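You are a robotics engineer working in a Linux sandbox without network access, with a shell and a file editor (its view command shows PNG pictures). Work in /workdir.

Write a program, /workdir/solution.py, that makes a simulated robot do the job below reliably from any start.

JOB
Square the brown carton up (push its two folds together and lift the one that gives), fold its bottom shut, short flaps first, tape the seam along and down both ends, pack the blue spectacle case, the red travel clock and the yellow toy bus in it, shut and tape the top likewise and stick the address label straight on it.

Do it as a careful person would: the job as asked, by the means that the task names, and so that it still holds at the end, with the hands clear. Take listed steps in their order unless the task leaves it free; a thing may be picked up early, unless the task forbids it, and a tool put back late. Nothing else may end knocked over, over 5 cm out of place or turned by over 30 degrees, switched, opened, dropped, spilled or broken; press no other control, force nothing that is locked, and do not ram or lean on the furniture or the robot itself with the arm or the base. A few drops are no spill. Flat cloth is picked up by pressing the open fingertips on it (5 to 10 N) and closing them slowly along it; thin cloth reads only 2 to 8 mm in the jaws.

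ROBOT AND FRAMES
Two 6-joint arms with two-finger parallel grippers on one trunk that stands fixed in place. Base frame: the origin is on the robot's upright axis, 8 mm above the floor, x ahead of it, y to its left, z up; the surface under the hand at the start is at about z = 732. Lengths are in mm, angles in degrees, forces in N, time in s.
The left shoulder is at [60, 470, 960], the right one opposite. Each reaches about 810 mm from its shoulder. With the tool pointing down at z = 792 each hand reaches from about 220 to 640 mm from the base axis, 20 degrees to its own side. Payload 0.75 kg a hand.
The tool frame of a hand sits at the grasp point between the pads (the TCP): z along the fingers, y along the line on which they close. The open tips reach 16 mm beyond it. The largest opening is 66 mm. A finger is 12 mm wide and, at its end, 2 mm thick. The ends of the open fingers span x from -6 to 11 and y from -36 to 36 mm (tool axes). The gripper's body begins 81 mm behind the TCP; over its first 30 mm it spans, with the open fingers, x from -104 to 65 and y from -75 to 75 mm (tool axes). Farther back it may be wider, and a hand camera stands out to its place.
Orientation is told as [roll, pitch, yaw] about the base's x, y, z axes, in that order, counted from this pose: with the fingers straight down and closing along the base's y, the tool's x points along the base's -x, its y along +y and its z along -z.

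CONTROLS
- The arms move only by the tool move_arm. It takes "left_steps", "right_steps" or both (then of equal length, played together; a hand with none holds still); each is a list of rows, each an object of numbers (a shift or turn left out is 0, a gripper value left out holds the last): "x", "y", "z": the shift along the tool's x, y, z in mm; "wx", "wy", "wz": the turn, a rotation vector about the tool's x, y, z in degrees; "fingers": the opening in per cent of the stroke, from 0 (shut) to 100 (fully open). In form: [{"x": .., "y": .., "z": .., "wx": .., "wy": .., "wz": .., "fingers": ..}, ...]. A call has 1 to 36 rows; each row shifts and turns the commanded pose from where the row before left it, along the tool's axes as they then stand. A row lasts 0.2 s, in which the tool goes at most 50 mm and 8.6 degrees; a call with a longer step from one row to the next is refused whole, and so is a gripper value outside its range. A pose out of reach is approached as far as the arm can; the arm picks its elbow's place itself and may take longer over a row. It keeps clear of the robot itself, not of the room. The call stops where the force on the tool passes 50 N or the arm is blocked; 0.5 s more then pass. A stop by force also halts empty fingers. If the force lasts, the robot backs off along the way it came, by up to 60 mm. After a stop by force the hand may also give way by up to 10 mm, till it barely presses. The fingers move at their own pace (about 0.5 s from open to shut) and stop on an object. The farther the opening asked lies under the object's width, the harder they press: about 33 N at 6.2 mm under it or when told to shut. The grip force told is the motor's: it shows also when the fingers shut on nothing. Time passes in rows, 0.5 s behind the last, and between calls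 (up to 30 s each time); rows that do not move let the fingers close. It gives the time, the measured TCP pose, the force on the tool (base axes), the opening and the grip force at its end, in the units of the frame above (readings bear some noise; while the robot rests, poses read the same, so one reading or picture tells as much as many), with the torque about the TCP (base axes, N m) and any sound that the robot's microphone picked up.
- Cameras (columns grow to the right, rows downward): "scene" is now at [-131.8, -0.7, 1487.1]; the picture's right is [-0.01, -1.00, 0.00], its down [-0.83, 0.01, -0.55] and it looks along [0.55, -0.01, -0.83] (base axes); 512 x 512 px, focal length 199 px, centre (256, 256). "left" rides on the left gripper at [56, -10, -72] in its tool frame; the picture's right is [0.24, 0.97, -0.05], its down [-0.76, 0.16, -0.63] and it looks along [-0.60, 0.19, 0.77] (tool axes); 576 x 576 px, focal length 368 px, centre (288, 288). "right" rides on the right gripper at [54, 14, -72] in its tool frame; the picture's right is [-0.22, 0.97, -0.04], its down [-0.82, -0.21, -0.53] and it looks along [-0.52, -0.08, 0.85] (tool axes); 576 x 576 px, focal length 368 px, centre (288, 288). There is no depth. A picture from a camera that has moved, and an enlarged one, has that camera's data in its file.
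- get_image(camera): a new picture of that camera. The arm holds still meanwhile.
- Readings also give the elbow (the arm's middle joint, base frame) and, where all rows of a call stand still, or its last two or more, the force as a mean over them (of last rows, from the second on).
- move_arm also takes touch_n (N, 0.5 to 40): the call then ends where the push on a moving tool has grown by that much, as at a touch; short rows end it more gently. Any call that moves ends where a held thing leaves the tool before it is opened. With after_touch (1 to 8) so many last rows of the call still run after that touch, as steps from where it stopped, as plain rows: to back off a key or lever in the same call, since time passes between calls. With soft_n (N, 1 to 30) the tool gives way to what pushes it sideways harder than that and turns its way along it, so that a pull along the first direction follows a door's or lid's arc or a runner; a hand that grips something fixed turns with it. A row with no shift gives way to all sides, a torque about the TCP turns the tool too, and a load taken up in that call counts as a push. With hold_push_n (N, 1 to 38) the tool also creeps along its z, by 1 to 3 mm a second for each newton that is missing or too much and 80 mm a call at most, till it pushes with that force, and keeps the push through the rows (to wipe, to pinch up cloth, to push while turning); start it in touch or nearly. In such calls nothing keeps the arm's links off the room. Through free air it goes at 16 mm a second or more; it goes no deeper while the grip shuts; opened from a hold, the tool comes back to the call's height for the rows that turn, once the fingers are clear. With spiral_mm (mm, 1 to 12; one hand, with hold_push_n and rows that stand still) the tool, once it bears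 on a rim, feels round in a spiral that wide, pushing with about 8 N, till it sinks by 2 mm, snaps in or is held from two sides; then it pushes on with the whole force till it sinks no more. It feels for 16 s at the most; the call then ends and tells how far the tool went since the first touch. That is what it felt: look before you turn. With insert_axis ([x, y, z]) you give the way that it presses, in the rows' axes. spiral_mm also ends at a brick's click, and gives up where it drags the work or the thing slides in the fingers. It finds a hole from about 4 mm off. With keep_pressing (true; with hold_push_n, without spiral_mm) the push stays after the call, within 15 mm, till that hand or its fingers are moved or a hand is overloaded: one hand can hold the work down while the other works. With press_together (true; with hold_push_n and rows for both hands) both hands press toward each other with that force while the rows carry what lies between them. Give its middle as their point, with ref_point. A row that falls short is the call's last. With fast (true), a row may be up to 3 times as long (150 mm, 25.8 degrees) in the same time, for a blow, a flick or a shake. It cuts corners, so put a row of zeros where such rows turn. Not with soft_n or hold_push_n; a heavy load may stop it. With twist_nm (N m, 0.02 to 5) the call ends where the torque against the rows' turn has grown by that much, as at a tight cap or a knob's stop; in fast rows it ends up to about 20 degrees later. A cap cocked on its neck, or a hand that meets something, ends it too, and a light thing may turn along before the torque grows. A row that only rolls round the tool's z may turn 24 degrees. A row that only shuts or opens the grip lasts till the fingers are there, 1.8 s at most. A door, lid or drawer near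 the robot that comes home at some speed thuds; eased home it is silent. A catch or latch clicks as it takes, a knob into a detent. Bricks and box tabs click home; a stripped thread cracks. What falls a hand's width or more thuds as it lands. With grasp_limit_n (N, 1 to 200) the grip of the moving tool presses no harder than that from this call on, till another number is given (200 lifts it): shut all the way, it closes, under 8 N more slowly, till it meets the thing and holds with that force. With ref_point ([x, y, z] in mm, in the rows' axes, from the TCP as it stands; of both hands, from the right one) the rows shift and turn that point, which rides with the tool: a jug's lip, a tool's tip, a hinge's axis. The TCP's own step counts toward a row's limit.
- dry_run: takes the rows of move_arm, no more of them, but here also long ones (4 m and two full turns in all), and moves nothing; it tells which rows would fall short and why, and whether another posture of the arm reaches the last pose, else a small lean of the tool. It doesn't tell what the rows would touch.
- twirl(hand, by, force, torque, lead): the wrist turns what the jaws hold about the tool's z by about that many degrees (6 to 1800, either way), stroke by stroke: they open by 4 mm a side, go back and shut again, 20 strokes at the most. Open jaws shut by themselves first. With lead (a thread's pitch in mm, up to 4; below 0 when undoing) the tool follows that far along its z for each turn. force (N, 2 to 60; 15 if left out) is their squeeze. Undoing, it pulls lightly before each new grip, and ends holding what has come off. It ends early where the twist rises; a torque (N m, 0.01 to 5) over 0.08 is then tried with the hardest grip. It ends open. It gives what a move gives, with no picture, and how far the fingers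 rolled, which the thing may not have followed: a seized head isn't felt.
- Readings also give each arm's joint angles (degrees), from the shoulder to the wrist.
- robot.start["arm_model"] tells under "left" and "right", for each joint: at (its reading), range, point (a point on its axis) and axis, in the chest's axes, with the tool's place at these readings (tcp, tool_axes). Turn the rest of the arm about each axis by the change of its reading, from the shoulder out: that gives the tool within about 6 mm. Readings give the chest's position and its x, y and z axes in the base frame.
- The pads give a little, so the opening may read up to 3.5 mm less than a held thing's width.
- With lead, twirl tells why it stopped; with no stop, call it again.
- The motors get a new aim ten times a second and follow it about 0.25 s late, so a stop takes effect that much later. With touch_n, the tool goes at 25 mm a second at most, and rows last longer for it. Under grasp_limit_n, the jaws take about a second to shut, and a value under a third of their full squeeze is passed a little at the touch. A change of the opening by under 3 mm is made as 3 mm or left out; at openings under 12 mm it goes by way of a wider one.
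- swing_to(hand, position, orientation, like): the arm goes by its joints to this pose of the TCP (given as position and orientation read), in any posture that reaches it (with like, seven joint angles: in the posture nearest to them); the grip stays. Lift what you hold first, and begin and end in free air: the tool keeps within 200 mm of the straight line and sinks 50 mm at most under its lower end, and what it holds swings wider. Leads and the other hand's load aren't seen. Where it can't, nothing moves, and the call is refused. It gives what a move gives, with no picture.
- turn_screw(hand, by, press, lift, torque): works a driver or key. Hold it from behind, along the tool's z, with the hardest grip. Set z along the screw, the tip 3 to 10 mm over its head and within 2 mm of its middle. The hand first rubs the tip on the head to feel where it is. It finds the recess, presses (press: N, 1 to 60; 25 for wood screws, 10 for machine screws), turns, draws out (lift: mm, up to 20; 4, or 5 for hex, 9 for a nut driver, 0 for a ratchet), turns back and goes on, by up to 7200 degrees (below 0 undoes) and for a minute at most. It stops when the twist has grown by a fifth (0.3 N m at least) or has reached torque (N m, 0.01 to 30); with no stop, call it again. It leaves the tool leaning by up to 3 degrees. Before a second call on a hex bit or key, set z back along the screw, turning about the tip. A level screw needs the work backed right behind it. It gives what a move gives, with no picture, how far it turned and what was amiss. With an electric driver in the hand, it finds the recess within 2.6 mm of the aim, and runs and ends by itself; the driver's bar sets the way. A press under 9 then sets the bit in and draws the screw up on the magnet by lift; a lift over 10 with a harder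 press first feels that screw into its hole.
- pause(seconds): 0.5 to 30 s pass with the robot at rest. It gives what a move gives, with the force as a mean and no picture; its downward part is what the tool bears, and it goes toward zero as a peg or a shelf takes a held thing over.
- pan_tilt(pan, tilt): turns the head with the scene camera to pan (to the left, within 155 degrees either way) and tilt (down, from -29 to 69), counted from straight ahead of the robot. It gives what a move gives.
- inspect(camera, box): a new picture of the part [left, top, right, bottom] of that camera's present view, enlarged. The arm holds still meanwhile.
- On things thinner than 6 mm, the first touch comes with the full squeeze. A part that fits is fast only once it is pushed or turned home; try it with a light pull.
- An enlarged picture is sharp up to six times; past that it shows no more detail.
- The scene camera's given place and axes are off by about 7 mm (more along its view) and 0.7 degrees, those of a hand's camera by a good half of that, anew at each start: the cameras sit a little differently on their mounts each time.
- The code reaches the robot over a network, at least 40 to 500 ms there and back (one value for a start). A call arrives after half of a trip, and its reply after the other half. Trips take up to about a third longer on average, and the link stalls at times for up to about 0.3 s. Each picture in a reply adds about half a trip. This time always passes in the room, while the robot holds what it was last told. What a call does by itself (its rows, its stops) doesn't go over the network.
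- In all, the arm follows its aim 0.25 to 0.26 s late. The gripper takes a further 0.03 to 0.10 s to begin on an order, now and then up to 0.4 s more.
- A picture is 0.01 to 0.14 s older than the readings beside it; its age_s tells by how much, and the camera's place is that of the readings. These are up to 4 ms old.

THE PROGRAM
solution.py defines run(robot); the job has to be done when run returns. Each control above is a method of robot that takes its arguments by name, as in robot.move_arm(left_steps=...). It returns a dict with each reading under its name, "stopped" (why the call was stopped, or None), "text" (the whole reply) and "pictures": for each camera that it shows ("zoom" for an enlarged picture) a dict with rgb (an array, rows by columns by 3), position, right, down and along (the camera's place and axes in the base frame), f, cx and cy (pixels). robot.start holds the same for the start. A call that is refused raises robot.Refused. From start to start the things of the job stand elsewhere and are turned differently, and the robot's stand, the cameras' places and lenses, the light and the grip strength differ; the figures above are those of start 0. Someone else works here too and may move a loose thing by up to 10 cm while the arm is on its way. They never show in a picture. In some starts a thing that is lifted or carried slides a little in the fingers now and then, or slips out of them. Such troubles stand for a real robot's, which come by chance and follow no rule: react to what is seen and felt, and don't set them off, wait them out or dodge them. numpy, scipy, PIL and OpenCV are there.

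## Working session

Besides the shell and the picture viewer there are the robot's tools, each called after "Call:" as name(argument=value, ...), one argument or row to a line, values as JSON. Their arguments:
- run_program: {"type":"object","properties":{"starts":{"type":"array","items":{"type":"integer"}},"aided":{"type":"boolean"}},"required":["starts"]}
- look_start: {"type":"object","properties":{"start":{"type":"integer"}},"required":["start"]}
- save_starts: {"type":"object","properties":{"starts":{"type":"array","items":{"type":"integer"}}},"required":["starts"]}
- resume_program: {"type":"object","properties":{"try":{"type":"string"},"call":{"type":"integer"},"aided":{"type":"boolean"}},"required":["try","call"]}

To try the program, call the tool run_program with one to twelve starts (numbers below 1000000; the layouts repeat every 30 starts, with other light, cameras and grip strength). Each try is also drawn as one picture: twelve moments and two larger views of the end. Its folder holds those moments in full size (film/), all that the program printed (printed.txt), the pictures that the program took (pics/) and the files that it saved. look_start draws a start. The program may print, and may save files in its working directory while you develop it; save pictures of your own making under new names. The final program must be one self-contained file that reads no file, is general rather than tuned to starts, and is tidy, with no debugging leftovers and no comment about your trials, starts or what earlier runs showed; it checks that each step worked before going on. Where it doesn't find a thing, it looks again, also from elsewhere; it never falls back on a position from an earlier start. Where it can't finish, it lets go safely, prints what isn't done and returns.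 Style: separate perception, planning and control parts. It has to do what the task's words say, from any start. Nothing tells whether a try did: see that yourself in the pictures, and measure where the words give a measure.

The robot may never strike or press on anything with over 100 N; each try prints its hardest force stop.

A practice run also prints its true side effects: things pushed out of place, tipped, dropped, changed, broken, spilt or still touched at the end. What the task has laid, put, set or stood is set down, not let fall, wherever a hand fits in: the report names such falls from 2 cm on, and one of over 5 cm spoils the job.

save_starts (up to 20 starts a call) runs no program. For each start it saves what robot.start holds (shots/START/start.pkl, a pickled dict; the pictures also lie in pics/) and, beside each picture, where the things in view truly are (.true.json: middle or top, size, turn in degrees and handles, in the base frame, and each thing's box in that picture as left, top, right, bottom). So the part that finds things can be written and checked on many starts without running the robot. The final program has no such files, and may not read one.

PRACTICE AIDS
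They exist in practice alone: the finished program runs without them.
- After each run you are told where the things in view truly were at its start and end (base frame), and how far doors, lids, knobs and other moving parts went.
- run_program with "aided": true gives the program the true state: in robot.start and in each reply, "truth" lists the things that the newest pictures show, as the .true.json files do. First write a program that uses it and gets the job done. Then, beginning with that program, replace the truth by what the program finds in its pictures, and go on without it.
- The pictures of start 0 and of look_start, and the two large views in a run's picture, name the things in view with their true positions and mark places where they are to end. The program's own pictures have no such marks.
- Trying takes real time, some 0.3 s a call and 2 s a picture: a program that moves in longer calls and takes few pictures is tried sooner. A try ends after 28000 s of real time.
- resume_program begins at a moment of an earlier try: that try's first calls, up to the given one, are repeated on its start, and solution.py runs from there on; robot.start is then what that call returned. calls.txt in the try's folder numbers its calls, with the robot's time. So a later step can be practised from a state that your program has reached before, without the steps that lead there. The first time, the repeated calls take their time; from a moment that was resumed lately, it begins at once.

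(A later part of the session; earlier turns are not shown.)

```bash
cd /workdir && sed -n 150,299p src/j_plan_flaps.py && grep -n "def filling_slacks" -A14 src/k_plan_pack.py && grep -n "def labelling_slacks" -A10 src/k_plan_pack.py && cat dev/sub.py
```

```text
    """The tool in the gun's frame."""
    return Pose(GUN_GRIP, tool_axes(0, lean, 180))


def gun_load(grasp):
    boxes = Thing(GUN, upright(0, 0, 0, 0), np.ones(3), 0).boxes()
    return Load.held_by(grasp, boxes, GUN_WEIGHT, ROLLER)


class Track(namedtuple('Track', 'x z normal pitch off', defaults=[0.0])):
    """A point of the tape's way in the carton's rim frame, the tilt of the surface there and that of the gun.

    The roller presses on the point, or stands off it by so much."""

    FORCES = {90: 7.0, 0: 11.0, -90: 9.0}
    GIVE = 4.0      # of carton and jaws under these forces

    def gun(self, carton):
        axes = rot_y(self.pitch) @ np.column_stack([-UP, EX, -EY])
        roller = vec(self.x, 0, self.z) + (ROLLER_RADIUS + self.off) * rot_y(self.normal) @ UP
        return carton.rim @ Pose(roller - axes @ ROLLER, axes)

    def inward(self, carton):
        return -carton.rim.R @ rot_y(self.normal) @ UP

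    def goal(self, carton, seat, effort=1.0):
        """The goal for the right hand, given the tool's pose in the gun's frame."""
        force = 0.0 if self.off else effort * self.FORCES[self.normal]
        return Goal(self.gun(carton) @ seat, None, force * self.inward(carton))

    def sunk(self, carton, gun):
        """How much deeper than it can be the roller seems to be, for a pose that the gun is thought to have."""
        return (gun.at(ROLLER) - self.gun(carton).at(ROLLER)) @ self.inward(carton) - self.GIVE


BESIDE_RIGHT_END = Track(END, -10, 90, 6, 45)
ONTO_RIGHT_END = [Track(END, -56, 90, 6, off) for off in (30, 8)]
# The tape's way, in stretches that are each long enough for the tape to be heard coming off the roll.
UP_AND_OVER = [[Track(END, -56, 90, 6), Track(END, -39, 90, 6)],
               [Track(END, -39, 90, 6), Track(END, -10, 90, 6)],
               [Track(END, 24, 90, 6), Track(END - 13, BOARD, 0, 3, 7), Track(END - 13, BOARD, 0, 3), Track(60, BOARD, 0, 1)],
               [Track(60, BOARD, 0, 1), Track(15, BOARD, 0, 0)]]
ON_AND_DOWN = [[Track(15, BOARD, 0, 0), Track(-35, BOARD, 0, -14)],
               [Track(-35, BOARD, 0, -14), Track(-85, BOARD, 0, -30)],
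               [Track(-END - 20, BOARD, 0, -44), Track(-END, -14, -90, -52), Track(-END, -33, -90, -52)],
               [Track(-END, -33, -90, -52), Track(-END, -58, -90, -52)]]
CUTS = [Track(-END, -58, -90, pitch) for pitch in (-34, -26)]      # tilted back, the gun sets its blade on the tape
BACK_OVER = [Track(-END, -54, -90, -36, 16), Track(-END, 15, -90, -34, 20), Track(-END - 15, BOARD, 0, -26, 35),
             Track(0, BOARD, 0, 0, 30), Track(END + 45, BOARD, 0, 6, 20)]


def taping_slack(carton, boxes, seat):
    ends = [stretch[-1] for stretch in UP_AND_OVER + ON_AND_DOWN]
    tracks = [ONTO_RIGHT_END[0], UP_AND_OVER[0][0], *ends, CUTS[-1], *BACK_OVER[:3]]
    return Room('right', boxes, 26, gun_load(seat)).slack([track.goal(carton, seat) for track in tracks])


def plan_gun_halt(scene, seat):
    """A pose in the open between the carton and the gun's place, with the hand upright and the roller low."""
    room = Room('right', scene.boxes(but=[GUN]) + [scene.carton.box, scene.top()], 26, gun_load(seat))
    axes = rot_z(-90) @ rot_y(GUN_LEANS[0])
    return room.choose((scene.carton.base @ Pose(vec(END + x, y, 60) - axes @ ROLLER, axes) @ seat
                        for x, y in around((110, 150, 190), (-110, -70, -30))), 25)


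def plan_end_view(carton, boxes):
    """A pose from which the right hand's camera sees the end wall that the head's camera cannot."""
    return Room('right', boxes).choose(tip_pose(carton.rim.at((END + off, 0, 25)), tool_axes(carton.base.yaw + 180, lean))
                                       for off, lean in around((70, 45), (25, 35)))


def standing_slack(scene, carton):
    """How well the carton stands on the table. At need, one corner may jut out a little."""
    return scene.edge_distance(carton.base.at(grid((-END, END), (-SIDE, SIDE), (0,)))).min() / 50 + 0.7


def closing_slacks(scene, carton, boxes):
    """What has to hold for the carton to be shut and taped where it stands."""
    yield standing_slack(scene, carton)
    yield Blocks(boxes).gaps(carton.outline()).min() / 25
    yield taping_slack(carton, boxes, gun_grasp())
    for plan in (plan_seam_hold, plan_side_hold, plan_short_flaps, plan_long_flaps):
        yield plan(carton, boxes).slack


SQUEEZE, SQUEEZE_LEANS = 9.0, (46, 42, 55, 36, 30, 70)


class Squeeze(namedtuple('Squeeze', 'frame roll lean')):
    """The carton held by its end walls: the open left fingers roll it, the shut right ones are its pivot.

    The frame is level and midway between the hands. The roll counts from where the left hand's bracket is on top.
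    Either way up, that hand leans from above. Its fingers slide apart on the wall, which brings both to bear."""

    def goal(self, side, force=0.0, off=0.0, spread=True):
        sign, lean = SIDES[side], 90 - (90 - self.lean) * cos(self.roll)
        axes = rot_x(self.roll) @ tool_axes(0, lean) if side == 'left' else tool_axes(138, 67, 55)
        spot = self.frame.at((-sign * (END + 5 * norm(axes[1:, 2]) + off), 0, 0))
        push = force * (sign * self.frame.R[:, 0] + 0.07 * UP)
        return Goal(tip_pose(spot, self.frame.R @ axes), (WIDEST - self.roll / 5) * (spread and side == 'left'), push)

    def raised(self, height):
        return self._replace(frame=self.frame.shifted(height * UP))

    def toward(self, other):
        """Holds in between, up to another one."""
        distance, angle = self.frame.gap(other.frame)
        shares = np.linspace(0, 1, int(max(distance / 60, angle / 12, abs(other.roll - self.roll) / 12)) + 2)[1:]
        return [Squeeze(self.frame.toward(other.frame, share), *((1 - share) * vec(*self[1:]) + share * vec(*other[1:])))
                for share in shares]


def plan_squeeze(carton, boxes, roll, leans=SQUEEZE_LEANS):
    """How the hands take hold of the standing carton, or let go of it."""
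    def slacks(hold):
        for side in SIDES:
            yield Room(side, boxes).slack([hold.goal(side), hold.goal(side, off=18)])

    frame = carton.tube @ upright(0, 0, 12 if carton.under else -12, carton.corner - 90)
    return best_of((Squeeze(frame, roll, lean) for lean in leans), least(slacks))


def plan_carrying(carton, site, boxes):
    """The holds through which the hands take the carton to a site, and turn it over if it is to stand on its other end."""
    over = carton.under != site.under
    firsts = [plan_squeeze(carton, boxes, 180 * over, SQUEEZE_LEANS[::order]).option for order in (1, -1)]
    last = plan_squeeze(site, boxes, 0).option
    if not (firsts[0] and last):
        return Choice(None, 0.0)
    rooms, points = {side: Room(side, boxes) for side in SIDES}, last.frame.local(site.outline())

    def way(first, x, y, height, yaw):
        level = site.base.p[2] + height
        middle = [Squeeze(upright(x, y, level, yaw), roll, 90) for roll in (180, 0) if over]
        keys = [first, first.raised(level - first.frame.p[2]), *middle, last.raised(level - last.frame.p[2]), last.raised(20)]
        return [first] + [hold for a, b in zip(keys, keys[1:]) for hold in a.toward(b)] + [last]

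    def slacks(holds):
        for side, room in rooms.items():
            yield room.slack([hold.goal(side) for hold in holds])
        for hold in holds[1:-1]:
            yield rooms['left'].blocks.gaps(hold.frame.at(points @ rot_x(hold.roll).T)).min() / 20

    if over:
        options = around(firsts, (370, 330), (-110, -60, -160), (215, 250), (-24, -15))
    else:
        options = around(firsts, [0], [0], (firsts[0].frame.p[2] + 20 - site.base.p[2], 130, 190), [0])
    return best_of((way(*values) for values in options), least(slacks))


97:def filling_slacks(scene, carton, boxes):
98-    """What has to hold for the carton to be packed, shut and taped where it stands."""
99-    spread = carton._replace(flaps=vec(SPREAD, 0, SPREAD, 0))
100-    yield Blocks(boxes).gaps(spread.outline()).min() / 20
101-    yield best_of(PACKING_LEANS, lambda lean: packing_slack(carton, boxes, scene.things[CASE], lean)).slack
102-    yield plan_spreading(carton, boxes).slack
103-    yield from closing_slacks(scene, spread, boxes)
104-
105-
106-def labelling_slacks(scene, carton, boxes):
107-    yield standing_slack(scene, carton)
108-    yield Blocks(boxes).gaps(carton.outline()).min() / 20
109-    yield plan_smoothing(carton, boxes).slack
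110-    yield plan_label(scene, carton, boxes).slack
111-
106:def labelling_slacks(scene, carton, boxes):
107-    yield standing_slack(scene, carton)
108-    yield Blocks(boxes).gaps(carton.outline()).min() / 20
109-    yield plan_smoothing(carton, boxes).slack
110-    yield plan_label(scene, carton, boxes).slack
111-
112-
def sub(f,a,b,n=1):
    import glob
    f=glob.glob('/workdir/src/'+f+'*')[0]; s=open(f).read(); assert s.count(a)>=1 and (n==0 or s.count(a)==n),(f,s.count(a),a); open(f,'w').write(s.replace(a,b))
def between(f,a,b,new):
    import glob
    f=glob.glob('/workdir/src/'+f+'*')[0]; s=open(f).read(); i=s.index(a); j=s.index(b,i+1) if b else len(s); open(f,'w').write(s[:i]+new+s[j:])
```

```bash
cd /workdir && sed -n 1,148p src/j_plan_flaps.py && sed -n 1,177p src/b_robot.py | grep -n "class Goal" -A22
```

```text
# ======================================================================================
# Planning: folding, taping and carrying
# ======================================================================================

SHORT_FLAPS = {'left': LEFT, 'right': RIGHT}
LONG_FLAPS = {'left': BACK, 'right': FRONT}
PINCH_DEPTH = 27.0
SPREAD, FOLDED = -38.0, 47.0        # where the long flaps rest for packing, and once they have been folded down


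def inward(frame, side):
    """The heading from a hand's end of the carton to its middle."""
    return frame.yaw + 90 - 90 * SIDES[side]


class Flap:
    """One free flap of the standing carton, to be bent inward (sense 1) or outward (-1) by a fingertip."""

    def __init__(self, carton, k, sense, along=0.0):
        self.hinge = carton._replace(corner=90).hinge(k).shifted(along * carton.base.R[:, 0])
        self.rest, self.sense = carton.flaps[k], sense
        self.length, self.radius = (LENGTH, 46.0) if k in (FRONT, BACK) else (WIDTH, 37.0)

    def spot(self, angle, off=0.0):
        """Where the fingertip touches the flap at some angle, or stands off it."""
        return self.hinge.at(rot_x(-angle) @ (0, -BOARD / 2 - self.sense * (BOARD + off), self.radius))

    def push(self, angle):
        """The force that holds it there. The crease is elastic at first and then yields."""
        moment = np.clip(0.049 * self.sense * (angle - self.rest), 0, max(0.31 + 0.018 * self.sense * angle, 0))
        return self.hinge.R @ rot_x(-angle) @ EY * self.sense * moment * self.length / self.radius

    def stroke(self, angles):
        """Spots and pushes that come down beside the flap and bend it through some angles.

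        A flap that leans against the stroke is first carried upright by its edge."""
        leaning = max(-self.sense * self.rest, 0)
        out, low = 25 + FLAP * sin(leaning), FLAP * cos(leaning) - 26
        way = [((out, 70 if self.sense > 0 and leaning < 10 else 100), NO_PUSH), ((out, low), NO_PUSH),
               ((out - 12, low + 2), NO_PUSH), ((14, self.radius), self.push(0))]
        return ([(self.hinge.at((0, -self.sense * beside, height)), push) for (beside, height), push in way]
                + [(self.spot(angle), self.push(angle)) for angle in angles])


def over_short_flap(carton, side):
    """Tool axes with the jaws closing along the seam."""
    return [tool_axes(inward(carton.base, side), lean, SIDES[side] * roll)
            for lean, roll in around((14, 20, 8, 26), (-90, 90))]


def over_long_flap(carton, side, leans, cants):
    """Tool axes that lean in from a hand's end of the carton, and a little from its side."""
    return [carton.base.R @ rot_x(-SIDES[side] * cant) @ tool_axes(90 - 90 * SIDES[side], lean)
            for lean, cant in around(leans, cants)]


def plan_short_flaps(carton, boxes, pinching=SIDES):
    """Each hand folds its short flap in with one finger. One that is to pinch it ends astride of flap and wall."""
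    def ways(side):
        flap, pinches = Flap(carton, SHORT_FLAPS[side], 1), side in pinching
        depth, widths = PINCH_DEPTH if pinches else 4, pinches * np.array([0] * 5 + [45] + [WIDEST] * 6)
        for axes in over_short_flap(carton, side):
            closing = axes[:, 1] * np.sign(axes[:, 1] @ flap.hinge.R[:, 1])
            spots = flap.stroke((25, 50, 70, 90)) + [
                (flap.hinge.at((0, inside, height)), -down * UP) for inside, height, down in
                ((37, -depth, 6), (34, -depth, 6), (42, 0, 0), (42, 80, 0))]
            yield [Goal(tip_pose(spot - closing * width / 2 - 6 * axes[:, 0], axes), width, push)
                   for (spot, push), width in zip(spots, widths)]

    return choose_ways(ways, boxes)


def long_strokes(carton, side, along=0.0):
    """Ways in which a hand can fold its long flap down, pushing it so far along the seam from its middle."""
    flap = Flap(carton, LONG_FLAPS[side], 1, along)
    spots = flap.stroke((15, 30, 45, 60, 75, 92)) + [(flap.spot(55, 6), NO_PUSH), (flap.spot(65, 70), NO_PUSH)]
    for axes in over_long_flap(carton, side, (35, 40, 28), (12, 22)):
        yield [Goal(tip_pose(spot, axes), 0, push) for spot, push in spots]


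def in_turn(plan, carton, holder):
    """A plan in which one hand goes first, and then holds the carton down against the other's push."""
    if not plan:
        return plan
    first, second = plan.option[holder], plan.option[OTHER[holder]]
    hold = first[-3]._replace(push=carton.base.R @ (0, -2 * SIDES[holder], -19))
    return plan._replace(option={holder: first[:-2] + [hold] * (len(second) - 3) + first[-2:],
                                 OTHER[holder]: second[:1] * (len(first) - 3) + second})


def plan_long_flaps(carton, boxes):
    """The hands push the long flaps down from opposite sides, so that the carton stays where it is."""
    plan = choose_ways(functools.partial(long_strokes, carton), boxes, 0)
    ahead = carton.flaps[BACK] - carton.flaps[FRONT]
    return in_turn(plan, carton, 'left' if ahead > 0 else 'right') if abs(ahead) > 20 else plan


def plan_first_long_flap(carton, boxes, holder):
    """One hand keeps its short flap down, which would jam the long ones, while the other folds its long flap.

    The holder's fingers lie so flat that they bear on the end wall, which holds the carton in place."""
    def ways(side):
        if side == holder:
            for lean in (56, 50, 62, 44):
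                above, down = pressing(carton.rim.at((-84 * sign, 34 * sign, (lean - 70) / 2)),
                                       tool_axes(inward(carton.base, side), lean), 26, -8 * UP, 95)
                yield [above, down, down._replace(push=NO_PUSH), above]
        else:
            for along in (60, 40, 20, 0):
                yield from long_strokes(carton, side, -sign * along)

    sign = SIDES[holder]
    return in_turn(choose_ways(ways, boxes, 26), carton, holder)


def plan_spreading(carton, boxes):
    """The hands bend the long flaps outward, to make room for a hand between them."""
    def ways(side):
        flap = Flap(carton, LONG_FLAPS[side], -1)
        back = [(flap.spot(SPREAD + 8), NO_PUSH), (flap.hinge.at((0, 0, 100)), NO_PUSH)]
        for axes in over_long_flap(carton, side, (28, 32, 22), (8, 14)):
            yield [Goal(tip_pose(spot, axes), 0, push) for spot, push in flap.stroke((-25, -50, -72)) + back]

    return choose_ways(ways, boxes, 0)


def pressing(spot, axes, width, push, height=60):
    return [Goal(tip_pose(spot + height * UP, axes), width), Goal(tip_pose(spot, axes), width, push)]


def plan_seam_hold(carton, boxes):
    """The left hand presses both long flaps down, with a finger on either side of the seam."""
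    spot, push = carton.rim.at((-45, 0, BOARD)), carton.base.R @ (1, 0, -15)
    return Room('left', boxes).choose(pressing(spot, tool_axes(carton.base.yaw, lean), WIDEST, push, 85)
                                      for lean in (34, 40, 28))


def plan_side_hold(carton, boxes):
    """The left hand steadies the carton from beside the seam, clear of the gun."""
    spot, push = carton.rim.at((-20, 50, BOARD)), carton.base.R @ (-2, -1.5, -18)
    return Room('left', boxes, 0).choose(pressing(spot, tool_axes(carton.base.yaw - turn, lean, -90), 0, push, 30)
                                         for turn, lean in around((60, 75), (42, 50)))


GUN_WEIGHT, CARTON_WEIGHT, ITEM_WEIGHT = 4.7, 1.0, 0.8
GUN_LEANS = (38, 35)     # of the fingers on the handle, for the wrist to follow the whole seam


100:class Goal(namedtuple('Goal', 'pose width push', defaults=(None, None, NO_PUSH))):
101-    """Where a hand is to go (None: it stays), its opening (None: as it is) and the force that it is to exert there."""
102-
103-    def toward(self, other, share):
104-        width = None if other.width is None else self.width + share * (other.width - self.width)
105-        return Goal(self.pose.toward(other.pose, share), width, self.push + share * (other.push - self.push))
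106-
107-
108-def as_goals(way):
109-    return [Goal(step) if isinstance(step, Pose) else step for step in (way if isinstance(way, list) else [way])]
110-
111-
112-class Kinematics:
113-    """One arm: waist, shoulder, elbow and a three-joint wrist."""
114-
115-    def __init__(self, side):
116-        self.side = side
117-        self.sense = -SIDES[side]
118-        self.shoulder = vec(60, 470 * SIDES[side], 960)
119-
120-    def chain(self, q):
121-        """The tool's pose, and for each joint a point on its axis and the axis."""
122-        s = self.sense
```

```bash
cd /workdir && cat src/z_dev.py && cat dev/s.sh && ls runs | tail -22 && bash dev/s.sh '078_start3' | tail -12 && bash dev/s.sh '078_start9' | tail -14
```

```text
# ------------------------------------------------------------------ development harness
import pickle, json, base64, time, sys, zlib
from PIL import Image
LOG=open('log.txt','w',buffering=1)
def f1(v): return np.round(np.asarray(v, float), 1).tolist()
def f0(v): return np.round(np.asarray(v, float)).astype(int).tolist()
_print=print
def log(*a): _print(*a,file=LOG)
def print(*a): log('PRINT',*a); _print(*a)
def plain(o):
    return pickle.dumps(o)
class Spy:
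    def __init__(s,robot,n=0):
        s.r=robot; s.n=n; s.start=robot.start; s.Refused=robot.Refused; s.T={}; s.t=robot.start.get('clock',0); s.fresh={}
    def __getattr__(s,name):
        def call(**k):
            try: r=getattr(s.r,name)(**k)
            except s.Refused as e:
                s.n+=1; log(f'#{s.n} REFUSED',name,e); raise
            s.n+=1; s.t=r.get('clock',s.t)
            t=r.get('truth') or []
            if r.get('pictures'):
                s.fresh={x['name']:x for x in (t['things'] if isinstance(t,dict) else t)}; s.T.update(s.fresh)
            extra=[l for l in r['text'].split('\n') if 'reach' in l or 'heard' in l]
            if r['stopped'] or extra: log(f'#{s.n} !!',name,(r['stopped'] or '')[:150],[e[:170] for e in extra])
            return r
        return call
def short(n): return ''.join(w[0] for w in n.split()[2:])
def truth_line(T):
    c=T.get('brown carton',{})
    return ' '.join(f"{short(n)}={t['now']:.0f}" for n,t in sorted(T.items()) if 'now' in t and abs(t['now'])>1.5)+f" {c.get('centre','')} {c.get('yaw','')} {c.get('tilt','')}"
def save_pic(rig,p,tag):
    name=f'p{rig.robot.n:03d}_{tag}'
    Image.fromarray(p.rgb).save(name+'.png')
    pickle.dump(dict(cam=tuple(p.camera),f=p.focal,c=p.centre,hidden=np.packbits(p.hidden) if getattr(p,'hidden',None) is not None else None,truth=rig.robot.fresh,table=rig.calibration.table,errors=rig.calibration.errors,
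        arms={h:(a.q_read,a.width) for h,a in rig.arms.items()}),open(name+'.pkl','wb'))
_raw,_view,_move=Rig.raw_view,Rig.view,Rig.move
def _raw2(s,*a):
    p=_raw(s,*a)
    if sys._getframe(1).f_code.co_name!='view': save_pic(s,p,'raw')
    return p
def _view2(s,*a):
    dump(JOB,s.robot.n)
    p=_view(s,*a); f=sys._getframe(1); tag=f.f_code.co_name.strip('<>_'); save_pic(s,p,tag); log(f'#{s.robot.n} t={s.robot.t:.0f} view {tag}<{f.f_back.f_code.co_name}',truth_line(s.robot.fresh)); return p
def _move2(s,*a,**k):
    ok=_move(s,*a,**k); f=sys._getframe(1)
    if f.f_code.co_name in ('grip','shift'): f=f.f_back
    if f.f_code.co_name!='travel' or max(norm(x.shortfall) for h,x in s.arms.items() if h in k)>8:
        log(f'#{s.robot.n} {f.f_code.co_name}',*[f"{h[0].upper()} {f0(x.tip)} sf{f0(x.shortfall)} F{f0(x.force)} w{x.width:.0f}".replace(', ',',') for h,x in s.arms.items() if h in k])
    return ok
_hv=Rig.hand_view
def _hv2(s,side):
    dump(JOB,s.robot.n); p=_hv(s,side); save_pic(s,p,'hand'); log(f'#{s.robot.n} hand view'); return p
Rig.hand_view=_hv2
_view2.__name__='view'
Rig.raw_view,Rig.view,Rig.move=_raw2,_view2,_move2

class _P(pickle.Pickler):
    def persistent_id(s,o):
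        if isinstance(o,Spy): return 'robot'
        if isinstance(o,Kind) or (isinstance(o,type) and globals().get(o.__name__) is o): return next(k for k,v in globals().items() if v is o)
class _U(pickle.Unpickler):
    def persistent_load(s,k): return s.spy if k=='robot' else globals()[k]
def dump(job,name):
    job.rig.wide_view.rgb=job.rig.wide_view.rgb[:,:1]*0
    with open(f'cp_{name}.pkl','wb') as f: _P(f).dump((job.rig.robot.n,job.__dict__))
def checkpoint(job,name):
    dump(job,name)
    log(f'== {name} done #{job.rig.robot.n} t={job.rig.robot.t:.0f}')
_look=Scene.look_at_carton; _quality=Edges.quality
def _quality2(s,l):
    r=_quality(s,l); s.last=r; Edges.last=r; return r
def _look2(s,*a,**k):
    c=_look(s,*a,**k); pickle.dump([[tuple(x.base),*x[1:]] for x in (a[0],c or a[0])]+[{n:v for n,v in k.items() if n!='shapes'}],open(f'p{s.view.__self__.robot.n:03d}.fit','wb'))
    log('  carton q=%.2f len=%.0f'%Edges.last,*((f0(c.panels()[0].corners().mean(0)),'yaw %.1f corner %.1f'%(c.base.yaw,c.corner),f0(c.flaps)) if c else ('NONE',))); return c
Scene.look_at_carton=_look2; Edges.quality=_quality2
def run(robot):
    import io, traceback
    global JOB
    spy=Spy(robot); job=JOB=Job(spy)
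    if STATE:
        u=_U(io.BytesIO(zlib.decompress(base64.b64decode(STATE)))); u.spy=spy; spy.n,d=u.load(); job.__dict__.update(d)
        for a in job.arms.values(): a.__dict__.setdefault('opening',a.width)
    for name in DEV_STEPS:
        try: (getattr(job,name) if hasattr(job,name) else lambda: globals()[name](job))()
        except Exception as e:
            log(traceback.format_exc()); print('FAILED',name,f'#{spy.n}',repr(e)[:150]); break
        checkpoint(job,name)
#!/bin/bash
# short log without the truth's angles
bash /workdir/dev/l.sh "$@" | sed 's/ [a-z]*f=[-0-9]*//g; s/ [a-z]w=[0-9]*//g; s/<<lambda>//; s/colours_in<//' | grep -v '^  File'
074_start3
075_start3
076_start3
077_start0
077_start11
077_start21
077_start22
077_start3
077_start6
078_start0
078_start11
078_start21
078_start22
078_start26
078_start3
078_start6
078_start9
079_start6
080_start6
081_start22
082_start22
083_start0
#656 set_down R [347,-722,763] sf[-2,3,-3] F[-1,2,0] w22
#657 set_down R [347,-723,757] sf[-2,4,-2] F[0,2,-1] w22
#658 set_down R [347,-722,752] sf[-2,3,-2] F[-1,1,-1] w22
#659 release R [347,-723,751] sf[-2,3,-1] F[-1,1,4] w22
#660 release R [347,-724,750] sf[-2,5,0] F[0,0,1] w54
#661 lay_gun R [346,-722,824] sf[-1,2,0] F[0,-1,-1] w54
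#663 t=1733 view look<look_for  [458,-47,790] -45 90
fits [np.float64(1.14),np.float64(0.93),np.float64(0.93),None]
found tape gun ([360,-680,763],42,np.float64(1.14))
<run_path>.Trouble: there is no room for the hands

PRINT FAILED tape_top #663 Trouble('there is no room for the hands')
#158 squeeze L [321,-49,922] sf[-4,21,-46] F[-4,4,19] w66 R [400,-216,877] sf[13,-16,-1] F[0,1,1] w0
#159 squeeze L [321,-51,921] sf[-4,23,-50] F[-4,4,20] w66 R [400,-216,872] sf[13,-16,-1] F[1,0,0] w0
#160 squeeze L [322,-53,921] sf[-4,25,-55] F[-5,3,23] w66 R [400,-216,867] sf[12,-15,-1] F[0,0,2] w0
#161 squeeze L [322,-55,920] sf[-5,26,-59] F[-5,4,23] w66 R [400,-216,862] sf[13,-16,-1] F[0,0,2] w0
#162 squeeze L [322,-57,920] sf[-5,29,-64] F[-6,4,27] w66 R [399,-216,857] sf[14,-15,-1] F[0,1,1] w0
#163 squeeze L [323,-59,919] sf[-5,31,-68] F[-5,4,28] w66 R [399,-216,852] sf[14,-15,-1] F[-1,0,1] w0
#164 squeeze L [323,-60,919] sf[-6,32,-73] F[-6,3,28] w66 R [397,-216,846] sf[15,-15,0] F[-2,1,2] w0
#165 squeeze L [323,-58,919] sf[-5,30,-70] F[0,-5,25] w66 R [410,-231,849] sf[2,0,0] F[-1,0,-2] w0
#166 squeeze L [310,-9,916] sf[0,-2,0] F[0,0,-1] w66 R [420,-249,915] sf[0,1,1] F[0,0,-2] w0
#169 t=423 view  [378,-165,869] 15 90
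  carton q=0.19 len=3799 [370,-231,868] yaw -23 corner 107.3 [-1,1,-8,4]
<run_path>.Trouble: there is no room for the hands

PRINT FAILED shut_bottom #169 Trouble('there is no room for the hands')
```

```bash
cd /workdir && cp -r src tmp/src_bak_084 && grep -n "class Trouble" -A8 src/a_geom.py && grep -n "standing_slack\|closing_slacks\|filling_slacks" src/*.py dev/*.py dev/*.sh | grep -v "^src/[jq]" && sed -n 1,60p src/f_carton.py
```

```text
153:class Trouble(Exception):
154-    """A step of the job cannot be carried on."""
155-
156-
157-class Mishap(Trouble):
158-    """Something has been moved, missed or lost from the fingers, and the step can begin anew."""
159-
160-
src/k_plan_pack.py:97:def filling_slacks(scene, carton, boxes):
src/k_plan_pack.py:103:    yield from closing_slacks(scene, spread, boxes)
src/k_plan_pack.py:107:    yield standing_slack(scene, carton)
src/r_job.py:52:        if least(functools.partial(closing_slacks, scene, boxes=scene.boxes(but=[GUN])))(scene.carton) <= 0:
src/r_job.py:55:            self.settle(closing_slacks)
src/r_job.py:98:        self.settle(filling_slacks)
dev/t.py:3:for c in (c,Carton.standing(upright(350,-110,s.table,-44),0.),Carton.standing(upright(365,-130,s.table,-49),0.)): print([round(float(x),2) for x in closing_slacks(s,c,s.boxes())])
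dev/t11.py:6:    if least(functools.partial(closing_slacks,sc,boxes=boxes))(c)>0: R.append((min(closing_slacks(sc,c,boxes)),f0([*b.p[:2],b.yaw]),f1(list(closing_slacks(sc,c,boxes))),round(plan_squeeze(c,boxes,180).slack,2)))
# ======================================================================================
# Perception: the carton
# ======================================================================================

LENGTH, WIDTH, DEPTH, FLAP, BOARD = 210.0, 140.0, 101.0, 70.0, 3.5
FRONT, RIGHT, BACK, LEFT = range(4)
HALF_WALLS = [vec(LENGTH / 2, 0, DEPTH / 2), vec(WIDTH / 2, 0, DEPTH / 2 - BOARD)] * 2
END, SIDE = LENGTH / 2 + BOARD, WIDTH / 2 + BOARD
TAPE_WIDTH = 48.0
FLAT = 2.0      # the angle at the folds of a flat carton


class Carton(namedtuple('Carton', 'base lying corner flaps under')):
    """The carton's place and shape.

    `base` is on the table with x along the long walls, from left to right: under the left fold while
    the carton lies, else under its middle. `corner` is the angle between the front and the left wall.
    `flaps` tells how far inward each flap at the free end is bent, `under` the same for the other end."""

    @classmethod
    def flat(cls, base):
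        return cls(base, True, FLAT, np.zeros(4), 0.0)

    @classmethod
    def standing(cls, base, under, flaps=0.0):
        return cls(base, False, 90.0, np.zeros(4) + flaps, under)

    @property
    def across(self):
        return vec(cos(self.corner), sin(self.corner), 0)

    @property
    def tube(self):
        """The frame in the middle of the walls: y toward the back wall, z toward the free end."""
        if self.lying:
            fold = self.base @ Pose(BOARD * UP, rot_x(90))
            return Pose(fold.at(LENGTH / 2 * EX + WIDTH / 2 * self.across), fold.R)
        return self.base.shifted((DEPTH / 2 + (BOARD if self.under else FLAP)) * UP)

    @property
    def rim(self):
        """The frame between the hinges of the long flaps at the free end."""
        return self.tube @ upright(0, 0, DEPTH / 2, 0)

    def wall(self, k):
        """The frame in the middle of a wall's inner face: y inward, z toward the free end."""
        is_long = k in (FRONT, BACK)
        wall = upright(*(-WIDTH / 2 * self.across), 0) if is_long else upright(LENGTH / 2, 0, 0, self.corner)
        return self.tube @ upright(0, 0, 0, 180 * (k in (BACK, LEFT))) @ wall

    def hinge(self, k):
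        return self.wall(k) @ upright(0, 0, HALF_WALLS[k][2], 0)

    def panels(self):
        """For each wall: itself, its free flap and its other flap."""
        panels = []
        for k, (angle, half) in enumerate(zip(self.flaps, HALF_WALLS)):
            wall, side = self.wall(k), half[0] - 3
            panels += [Box(wall, -half - BOARD * EY, half),
                       Box(wall @ Pose(half * UP, rot_x(-angle)), vec(-side, -BOARD, 0), vec(side, 0, FLAP)),
```

```bash
cd /workdir && cat > tmp/ed1.py <<'EOF'
import sys; sys.path.insert(0,'/workdir/dev')
from sub import *
# 1
sub('l_', "    for lean, back, spin, turn in around((20, 10, 30, 0, -20, 45, -40), (0, 30), (180, 0), either_way(8, 8)):\n        rest = gun.kind.rest\n",
 "    rest, backs = gun.kind.rest, (30,) if gun.kind is GUN_ON_FACE else (0, 30)\n    for lean, back, spin, turn in around((20, 10, 30, 0, -20, 45, -40), backs, (180, 0), either_way(8, 8)):\n")
# 2
sub('g_', "return build(values).pose if score > 0.7 else None", "return build(values).pose if score > 0.6 else None")
# 3
sub('g_', "return contrast.min() > max(0.15, 0.45 * np.median(contrast))",
 "return np.median(contrast) > 0.15 and contrast.min() > max(0.08, (0.25 if part is SEAM else 0.4) * np.median(contrast))")
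# 4
sub('r_', "        felt = gun.shifted(-sunk * inward)\n",
 "        felt = gun.shifted(-sunk * (inward + 0.6 * UP * (tracks[-1].normal < 0)))\n")
sub('r_', "arm.pose.at(arm.load.contact)) > 28:", "arm.pose.at(arm.load.contact)) > 40:")
# 5
sub('a_', "class Mishap(Trouble):", 'class Cramped(Trouble):\n    """There is no plan for a step that keeps within reach and clear of the other things."""\n\n\nclass Mishap(Trouble):')
sub('h_', "raise Trouble('there is no room for the hands')", "raise Cramped('there is no room for the hands')")
sub('n_', "raise Trouble('there is no room to work on the table')", "raise Cramped('there is no room to work on the table')")
between('j_', "def standing_slack(", "SQUEEZE, SQUEEZE_LEANS", '''def standing_slacks(scene, carton, boxes):
    """What has to hold for the carton to be stood at a new place. At need, one corner may jut out a little."""
    if carton.base is not scene.carton.base:
        yield scene.edge_distance(carton.base.at(grid((-END, END), (-SIDE, SIDE), (0,)))).min() / 50 + 0.7
        yield Blocks(boxes).gaps(carton.outline()).min() / 22
        yield scene.overhang.distance(carton.outline()).min() / 40


def taping_slacks(scene, carton, boxes):
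    """What has to hold for the carton to be taped where it stands."""
    yield from standing_slacks(scene, carton, boxes)
    yield taping_slack(carton, boxes, gun_grasp())
    yield plan_seam_hold(carton, boxes).slack
    yield plan_side_hold(carton, boxes).slack


def closing_slacks(scene, carton, boxes):
    """The same for it to be folded shut first."""
    yield from taping_slacks(scene, carton, boxes)
    yield plan_short_flaps(carton, boxes).slack
    yield plan_long_flaps(carton, boxes).slack


''')
sub('k_', "    yield Blocks(boxes).gaps(spread.outline()).min() / 20\n", "    yield from standing_slacks(scene, spread, boxes)\n")
sub('k_', "    yield standing_slack(scene, carton)\n    yield Blocks(boxes).gaps(carton.outline()).min() / 20\n", "    yield from standing_slacks(scene, carton, boxes)\n")
between('r_', "        if least(functools.partial(closing_slacks", "        carton = scene.carton\n        self.wield_gun", '''        if not self.has_room(taping_slacks, but=[GUN]):
            if self.gun_is_out:
                self.put_gun_back()
            self.settle(taping_slacks)
''')
between('q_', "    @persistent\n    def stand_up", "    def squeeze(", '''    def carry_by_flap(self):
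        """Lift the carton by a flap and stand it, that flap on top, where it can be worked on."""
        def slacks(site, boxes):
            yield plan_squeeze(site._replace(corner=90.0), boxes, 0 if site.under else 180).slack
            yield from (filling_slacks if site.under else closing_slacks)(scene, site._replace(corner=90.0), boxes)
            yield plan_lift_by_flap(carton, site.base, boxes).slack

        scene, carton = self.scene, self.scene.carton
        site = self.clear_site([carton._replace(base=base, lying=False) for base in sites(scene.table)], slacks)
        near, grasp, lifted, above, down = plan_lift_by_flap(carton, site.base, scene.boxes()).needed
        self.travel('right', near, 50)
        self.check_unmoved(self.find_carton(carton).tube, carton.tube)
        self.rig.move(step=10, right=grasp)
        self.grasp('right', Carton, Load.held_by(down, [site.box], CARTON_WEIGHT), BOARD)
        self.rig.move(step=15, right=lifted)
        self.check_hold('right')
        self.travel('right', above)
        self.set_down('right', down, 21)
        self.release('right', 40)
        self.withdraw('right', 60)
        if self.look_over(site, shear=20, bend=15, shapes=site.tumbled()).lying:
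            raise Mishap('the carton has fallen over')

    @persistent
    def stand_up(self):
        if self.look_over(self.scene.carton, shear=20, shapes=self.scene.carton.tumbled()).lying:
            self.carry_by_flap()

''')
between('q_', "    def settle(", "    def push_through(", '''    def has_room(self, needs, but=()):
        return least(functools.partial(needs, self.scene, boxes=self.scene.boxes(but)))(self.scene.carton) > 0

    def settle(self, needs):
        """The carton, carried elsewhere if some needs are met there but not where it stands.

        While both its ends are open, it would fold up between the hands."""
        with contextlib.suppress(Cramped):
            for _ in range(3):
                carton = self.scene.carton
                if not carton.lying and self.has_room(needs):
                    break
                if carton.lying or max(carton.under, *carton.flaps) < 30:
                    self.carry_by_flap()
                else:
                    self.bring_to_site([carton] + [carton._replace(base=base) for base in sites(self.scene.table)], needs)
        return self.scene.carton

''')
sub('q_', "        carton = self.settle(needs)\n        ways = planner", "        carton = self.scene.carton if planner(self.scene.carton, self.scene.boxes()) else self.settle(needs)\n        ways = planner")
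sub('q_', '''        if self.scene.carton.under and max(flaps[[FRONT, BACK]]) < 28:
            planner = functools.partial(plan_first_long_flap, holder=holder)
            if self.bend_flaps(''', '''        planner = functools.partial(plan_first_long_flap, holder=holder)
        if carton.under and max(carton.flaps[[FRONT, BACK]]) < 28 and planner(carton, self.scene.boxes()):
            if self.bend_flaps(''')
sub('q_', '''        flaps = self.scene.carton.flaps
        holder = min(SIDES, key=lambda side: flaps[SHORT_FLAPS[side]])''', '''        carton = self.scene.carton
        holder = min(SIDES, key=lambda side: carton.flaps[SHORT_FLAPS[side]])''')
sub('i_', '''"""Poses in which the right hand nears the lying carton's upper flap, pinches it, lifts it and stands it up."""''',
 '''"""Poses in which the right hand nears the carton's upper or back flap, pinches it, lifts it and stands it on a site."""''')
sub('i_', "pinch(carton, 10).shifted(130 * UP),", "pinch(carton, min(tilt, 10)).shifted(lift * UP),")
sub('i_', "    return Room('right', boxes, 50).choose(way(*values) for values in around(either_way(45, 15), (25, 35), (0, 180)))",
 "    tilts, lift = ((25, 35), 130) if carton.lying else ((0,), 36)\n    return Room('right', boxes, 50).choose(way(*values) for values in around(either_way(45, 15), tilts, (0, 180)))")
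# 6
between('n_', "    def drag(", "    def grasp(", '''    def drag(self, ways):
        """Slide something over the table under the shut fingers. Their push is kept even, or they would wedge."""
        self.travel_both({side: Goal(way[0], 0) for side, way in ways.items()})
        pushes = dict.fromkeys(ways, -3 * UP)
        self.rig.move(step=8, **{side: [way[1], Goal(way[1], None, pushes[side])] for side, way in ways.items()})
        offsets = {side: self.arms[side].shortfall for side in ways}
        count = int(max(way[1].gap(way[-2])[0] for way in ways.values()) / 10) + 2
        for share in np.clip(np.arange(-2, count + 3) / count, 0, 1):
            goals = {side: Goal(way[1].toward(way[-2], share), None, pushes[side]) for side, way in ways.items()}
            if not self.rig.move(**goals):
                break
            for side, arm in ((side, self.arms[side]) for side in ways):
                more = vec(*0.25 * (arm.shortfall - offsets[side])[:2], 0.6 * (arm.force[2] - DRAG_PUSH))
                pushes[side] = np.clip(pushes[side] + more, (-12, -12, -20), 12)
        rests = {side: self.arms[side].pose.shifted(3 * UP) for side in ways}
        self.rig.move(step=10, **{side: [pose, pose.shifted(25 * UP)] for side, pose in rests.items()})

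''')
sub('o_', "self.drag({'right': way}, 11)", "self.drag({'right': way})")
sub('i_', "def dragged_at(carton, side='right'):\n    return carton.base @ upright(30 if side == 'left' else LENGTH - 15, 0, 9, 0)",
 "DRAG_PUSH = 10.0\n\n\ndef dragged_at(carton, side='right'):\n    return carton.base @ upright(30 if side == 'left' else LENGTH - 15, 0, 10 if side == 'left' else 13, 0)")
between('p_', "        for _ in range(9):\n            carton = self.find_lying_carton()", "    def press_folds", '''        for _ in range(14):
            carton = self.find_lying_carton()
            plan = plan_flat_place(self.scene)
            if plan.slack < 0.4 and not self.gun_is_out:
                better = plan_flat_place(self.scene.imagined(without=GUN))
                if better.slack > 1.5 * plan.slack:
                    self.lay_gun_aside(better.option[0].base.at((LENGTH + WIDTH) * EX))
                    continue
            place, in_the_way = plan.needed
            log('room', round(plan.slack, 2), f0([*(dragged_at(place).p - dragged_at(carton).p)[:2], place.base.yaw - carton.base.yaw]), *[k.name.split()[1] for k in in_the_way])
            if in_the_way:
                self.put_aside(in_the_way[0])
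            elif place is not carton:
                self.slide_flat_carton(place)
            else:
                return carton
        return self.find_lying_carton()

''')
EOF
python3 tmp/ed1.py && python3 build.py : && grep -n "def distance" -A6 src/a_geom.py && grep -h "drag " runs/07[78]_start*/log.txt | head -30
```

```text
121:    def distance(self, points):
122-        """How far each point is from the block; negative inside it."""
123-        local = self.pose.local(points)
124-        beyond = np.maximum(self.low - local, local - self.high)
125-        return np.linalg.norm(np.maximum(beyond, 0), axis=-1) + np.minimum(beyond.max(-1), 0)
126-
127-
#66 drag L [393,-114,773] sf[3,2,-2] F[-3,4,7] w0
#67 drag L [433,-74,773] sf[-8,14,-2] F[0,-5,8] w0
#68 drag L [431,-69,781] sf[-5,9,16] F[1,-1,-2] w0
#88 drag R [304,-356,746] sf[-3,-3,-6] F[-11,-6,32] w0
#89 drag R [310,-297,745] sf[4,0,-6] F[-2,0,1] w0
#90 drag R [312,-298,770] sf[2,1,-6] F[1,0,-2] w0
#95 drag R [295,-103,740] sf[-1,0,0] F[0,-1,1] w0
#96 drag R [313,-151,733] sf[13,-41,7] F[-7,16,11] w0
#97 drag R [329,-184,742] sf[-3,-8,23] F[0,1,-1] w0
#72 drag L [448,41,751] sf[2,-1,-2] F[-1,2,4] w0 R [431,-120,757] sf[-2,-4,-7] F[-5,-4,14] w0
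#73 drag L [405,31,752] sf[-19,0,-2] F[6,3,8] w0 R [420,-128,757] sf[-6,-4,-8] F[3,-1,9] w0
#74 drag L [386,26,762] sf[-1,4,13] F[0,0,-1] w0 R [415,-131,772] sf[-1,-1,2] F[2,0,-1] w0
#81 drag L [406,32,751] sf[1,1,-2] F[-1,3,9] w0 R [416,-129,757] sf[-1,-3,-7] F[-8,-5,18] w0
#82 drag L [394,29,751] sf[-8,1,-2] F[6,1,7] w0 R [415,-131,757] sf[-1,-1,-8] F[0,0,6] w0
#83 drag L [386,26,770] sf[0,4,4] F[3,-3,-1] w0 R [413,-133,778] sf[1,1,-4] F[1,0,-2] w0
#80 drag R [373,-303,750] sf[-3,-3,-5] F[-3,-3,12] w0
#81 drag R [349,-276,750] sf[0,-4,-5] F[2,-1,3] w0
#82 drag R [348,-278,772] sf[1,-2,-2] F[1,0,-1] w0
#83 drag L [397,-114,773] sf[1,1,-2] F[-1,2,6] w0
#84 drag L [413,-69,774] sf[-6,16,-3] F[1,-4,9] w0
#85 drag L [410,-62,780] sf[-2,9,16] F[1,0,-2] w0
#105 drag R [306,-357,746] sf[-4,-2,-6] F[-8,-6,28] w0
#106 drag R [320,-295,745] sf[1,-1,-5] F[-2,-1,1] w0
#107 drag R [321,-296,769] sf[0,-1,-4] F[2,0,-1] w0
#111 drag R [304,-343,746] sf[-2,-2,-6] F[-9,-5,27] w0
#112 drag R [319,-291,746] sf[2,-1,-7] F[0,-1,1] w0
#113 drag R [320,-293,771] sf[1,1,-6] F[2,0,-2] w0
#117 drag R [307,-326,746] sf[-1,-3,-6] F[-8,-7,27] w0
#118 drag R [320,-287,747] sf[2,0,-7] F[-1,-2,2] w0
#119 drag R [320,-287,770] sf[2,0,-5] F[1,0,-2] w0
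```

```bash
cd /workdir && export OMP_NUM_THREADS=1 && time python3 dev/sim.py square_up: all 2>&1 | cut -c1-170 | tail -34
```

```text
0 7s sim838 [395, -90, -44]   
1 24s sim936 [350, -150, -39]   
2 10s sim913 [410, -130, -44]   
3 18s sim948 [365, -170, -44]   
4 10s sim901 [380, -70, -44]   
5 22s sim906 [350, -150, -39]   
6 12s sim821 [425, -90, -44]   
7 8s sim833 [395, -90, -44]   
8 14s sim840 [425, -90, -49]   
9 45s sim984 [335, -230, -44]   
10 8s sim887 [395, -90, -44]   
11 21s sim966 [365, -90, -49]   
12 6s sim847 [395, -90, -44]   
13 6s sim885 [395, -90, -44]   
14 6s sim858 [395, -90, -44]   
15 24s sim987 [350, -170, -49]   
16 9s sim996 [395, -90, -44]   
17 8s sim920 [395, -130, -44]   
18 30s sim1054 [415, -230, -44]   
19 7s sim888 [395, -90, -44]   
20 12s sim883 [425, -90, -44]   
21 13s sim975 [350, -110, -49]   
22 7s sim947 [395, -90, -44]   
23 6s sim890 [395, -90, -44]   
24 25s sim908 [425, -90, -44]   
25 6s sim863 [395, -90, -44]   
26 17s sim912 [365, -110, -44]   
27 6s sim873 [395, -90, -44]   
28 5s sim878 [395, -90, -44]   
29 7s sim917 [395, -90, -44]   
real	3m23.146s
user	6m38.138s
sys	0m0.163s
```

```bash
cd /workdir && python3 build.py :
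```

```text
(no output)
```

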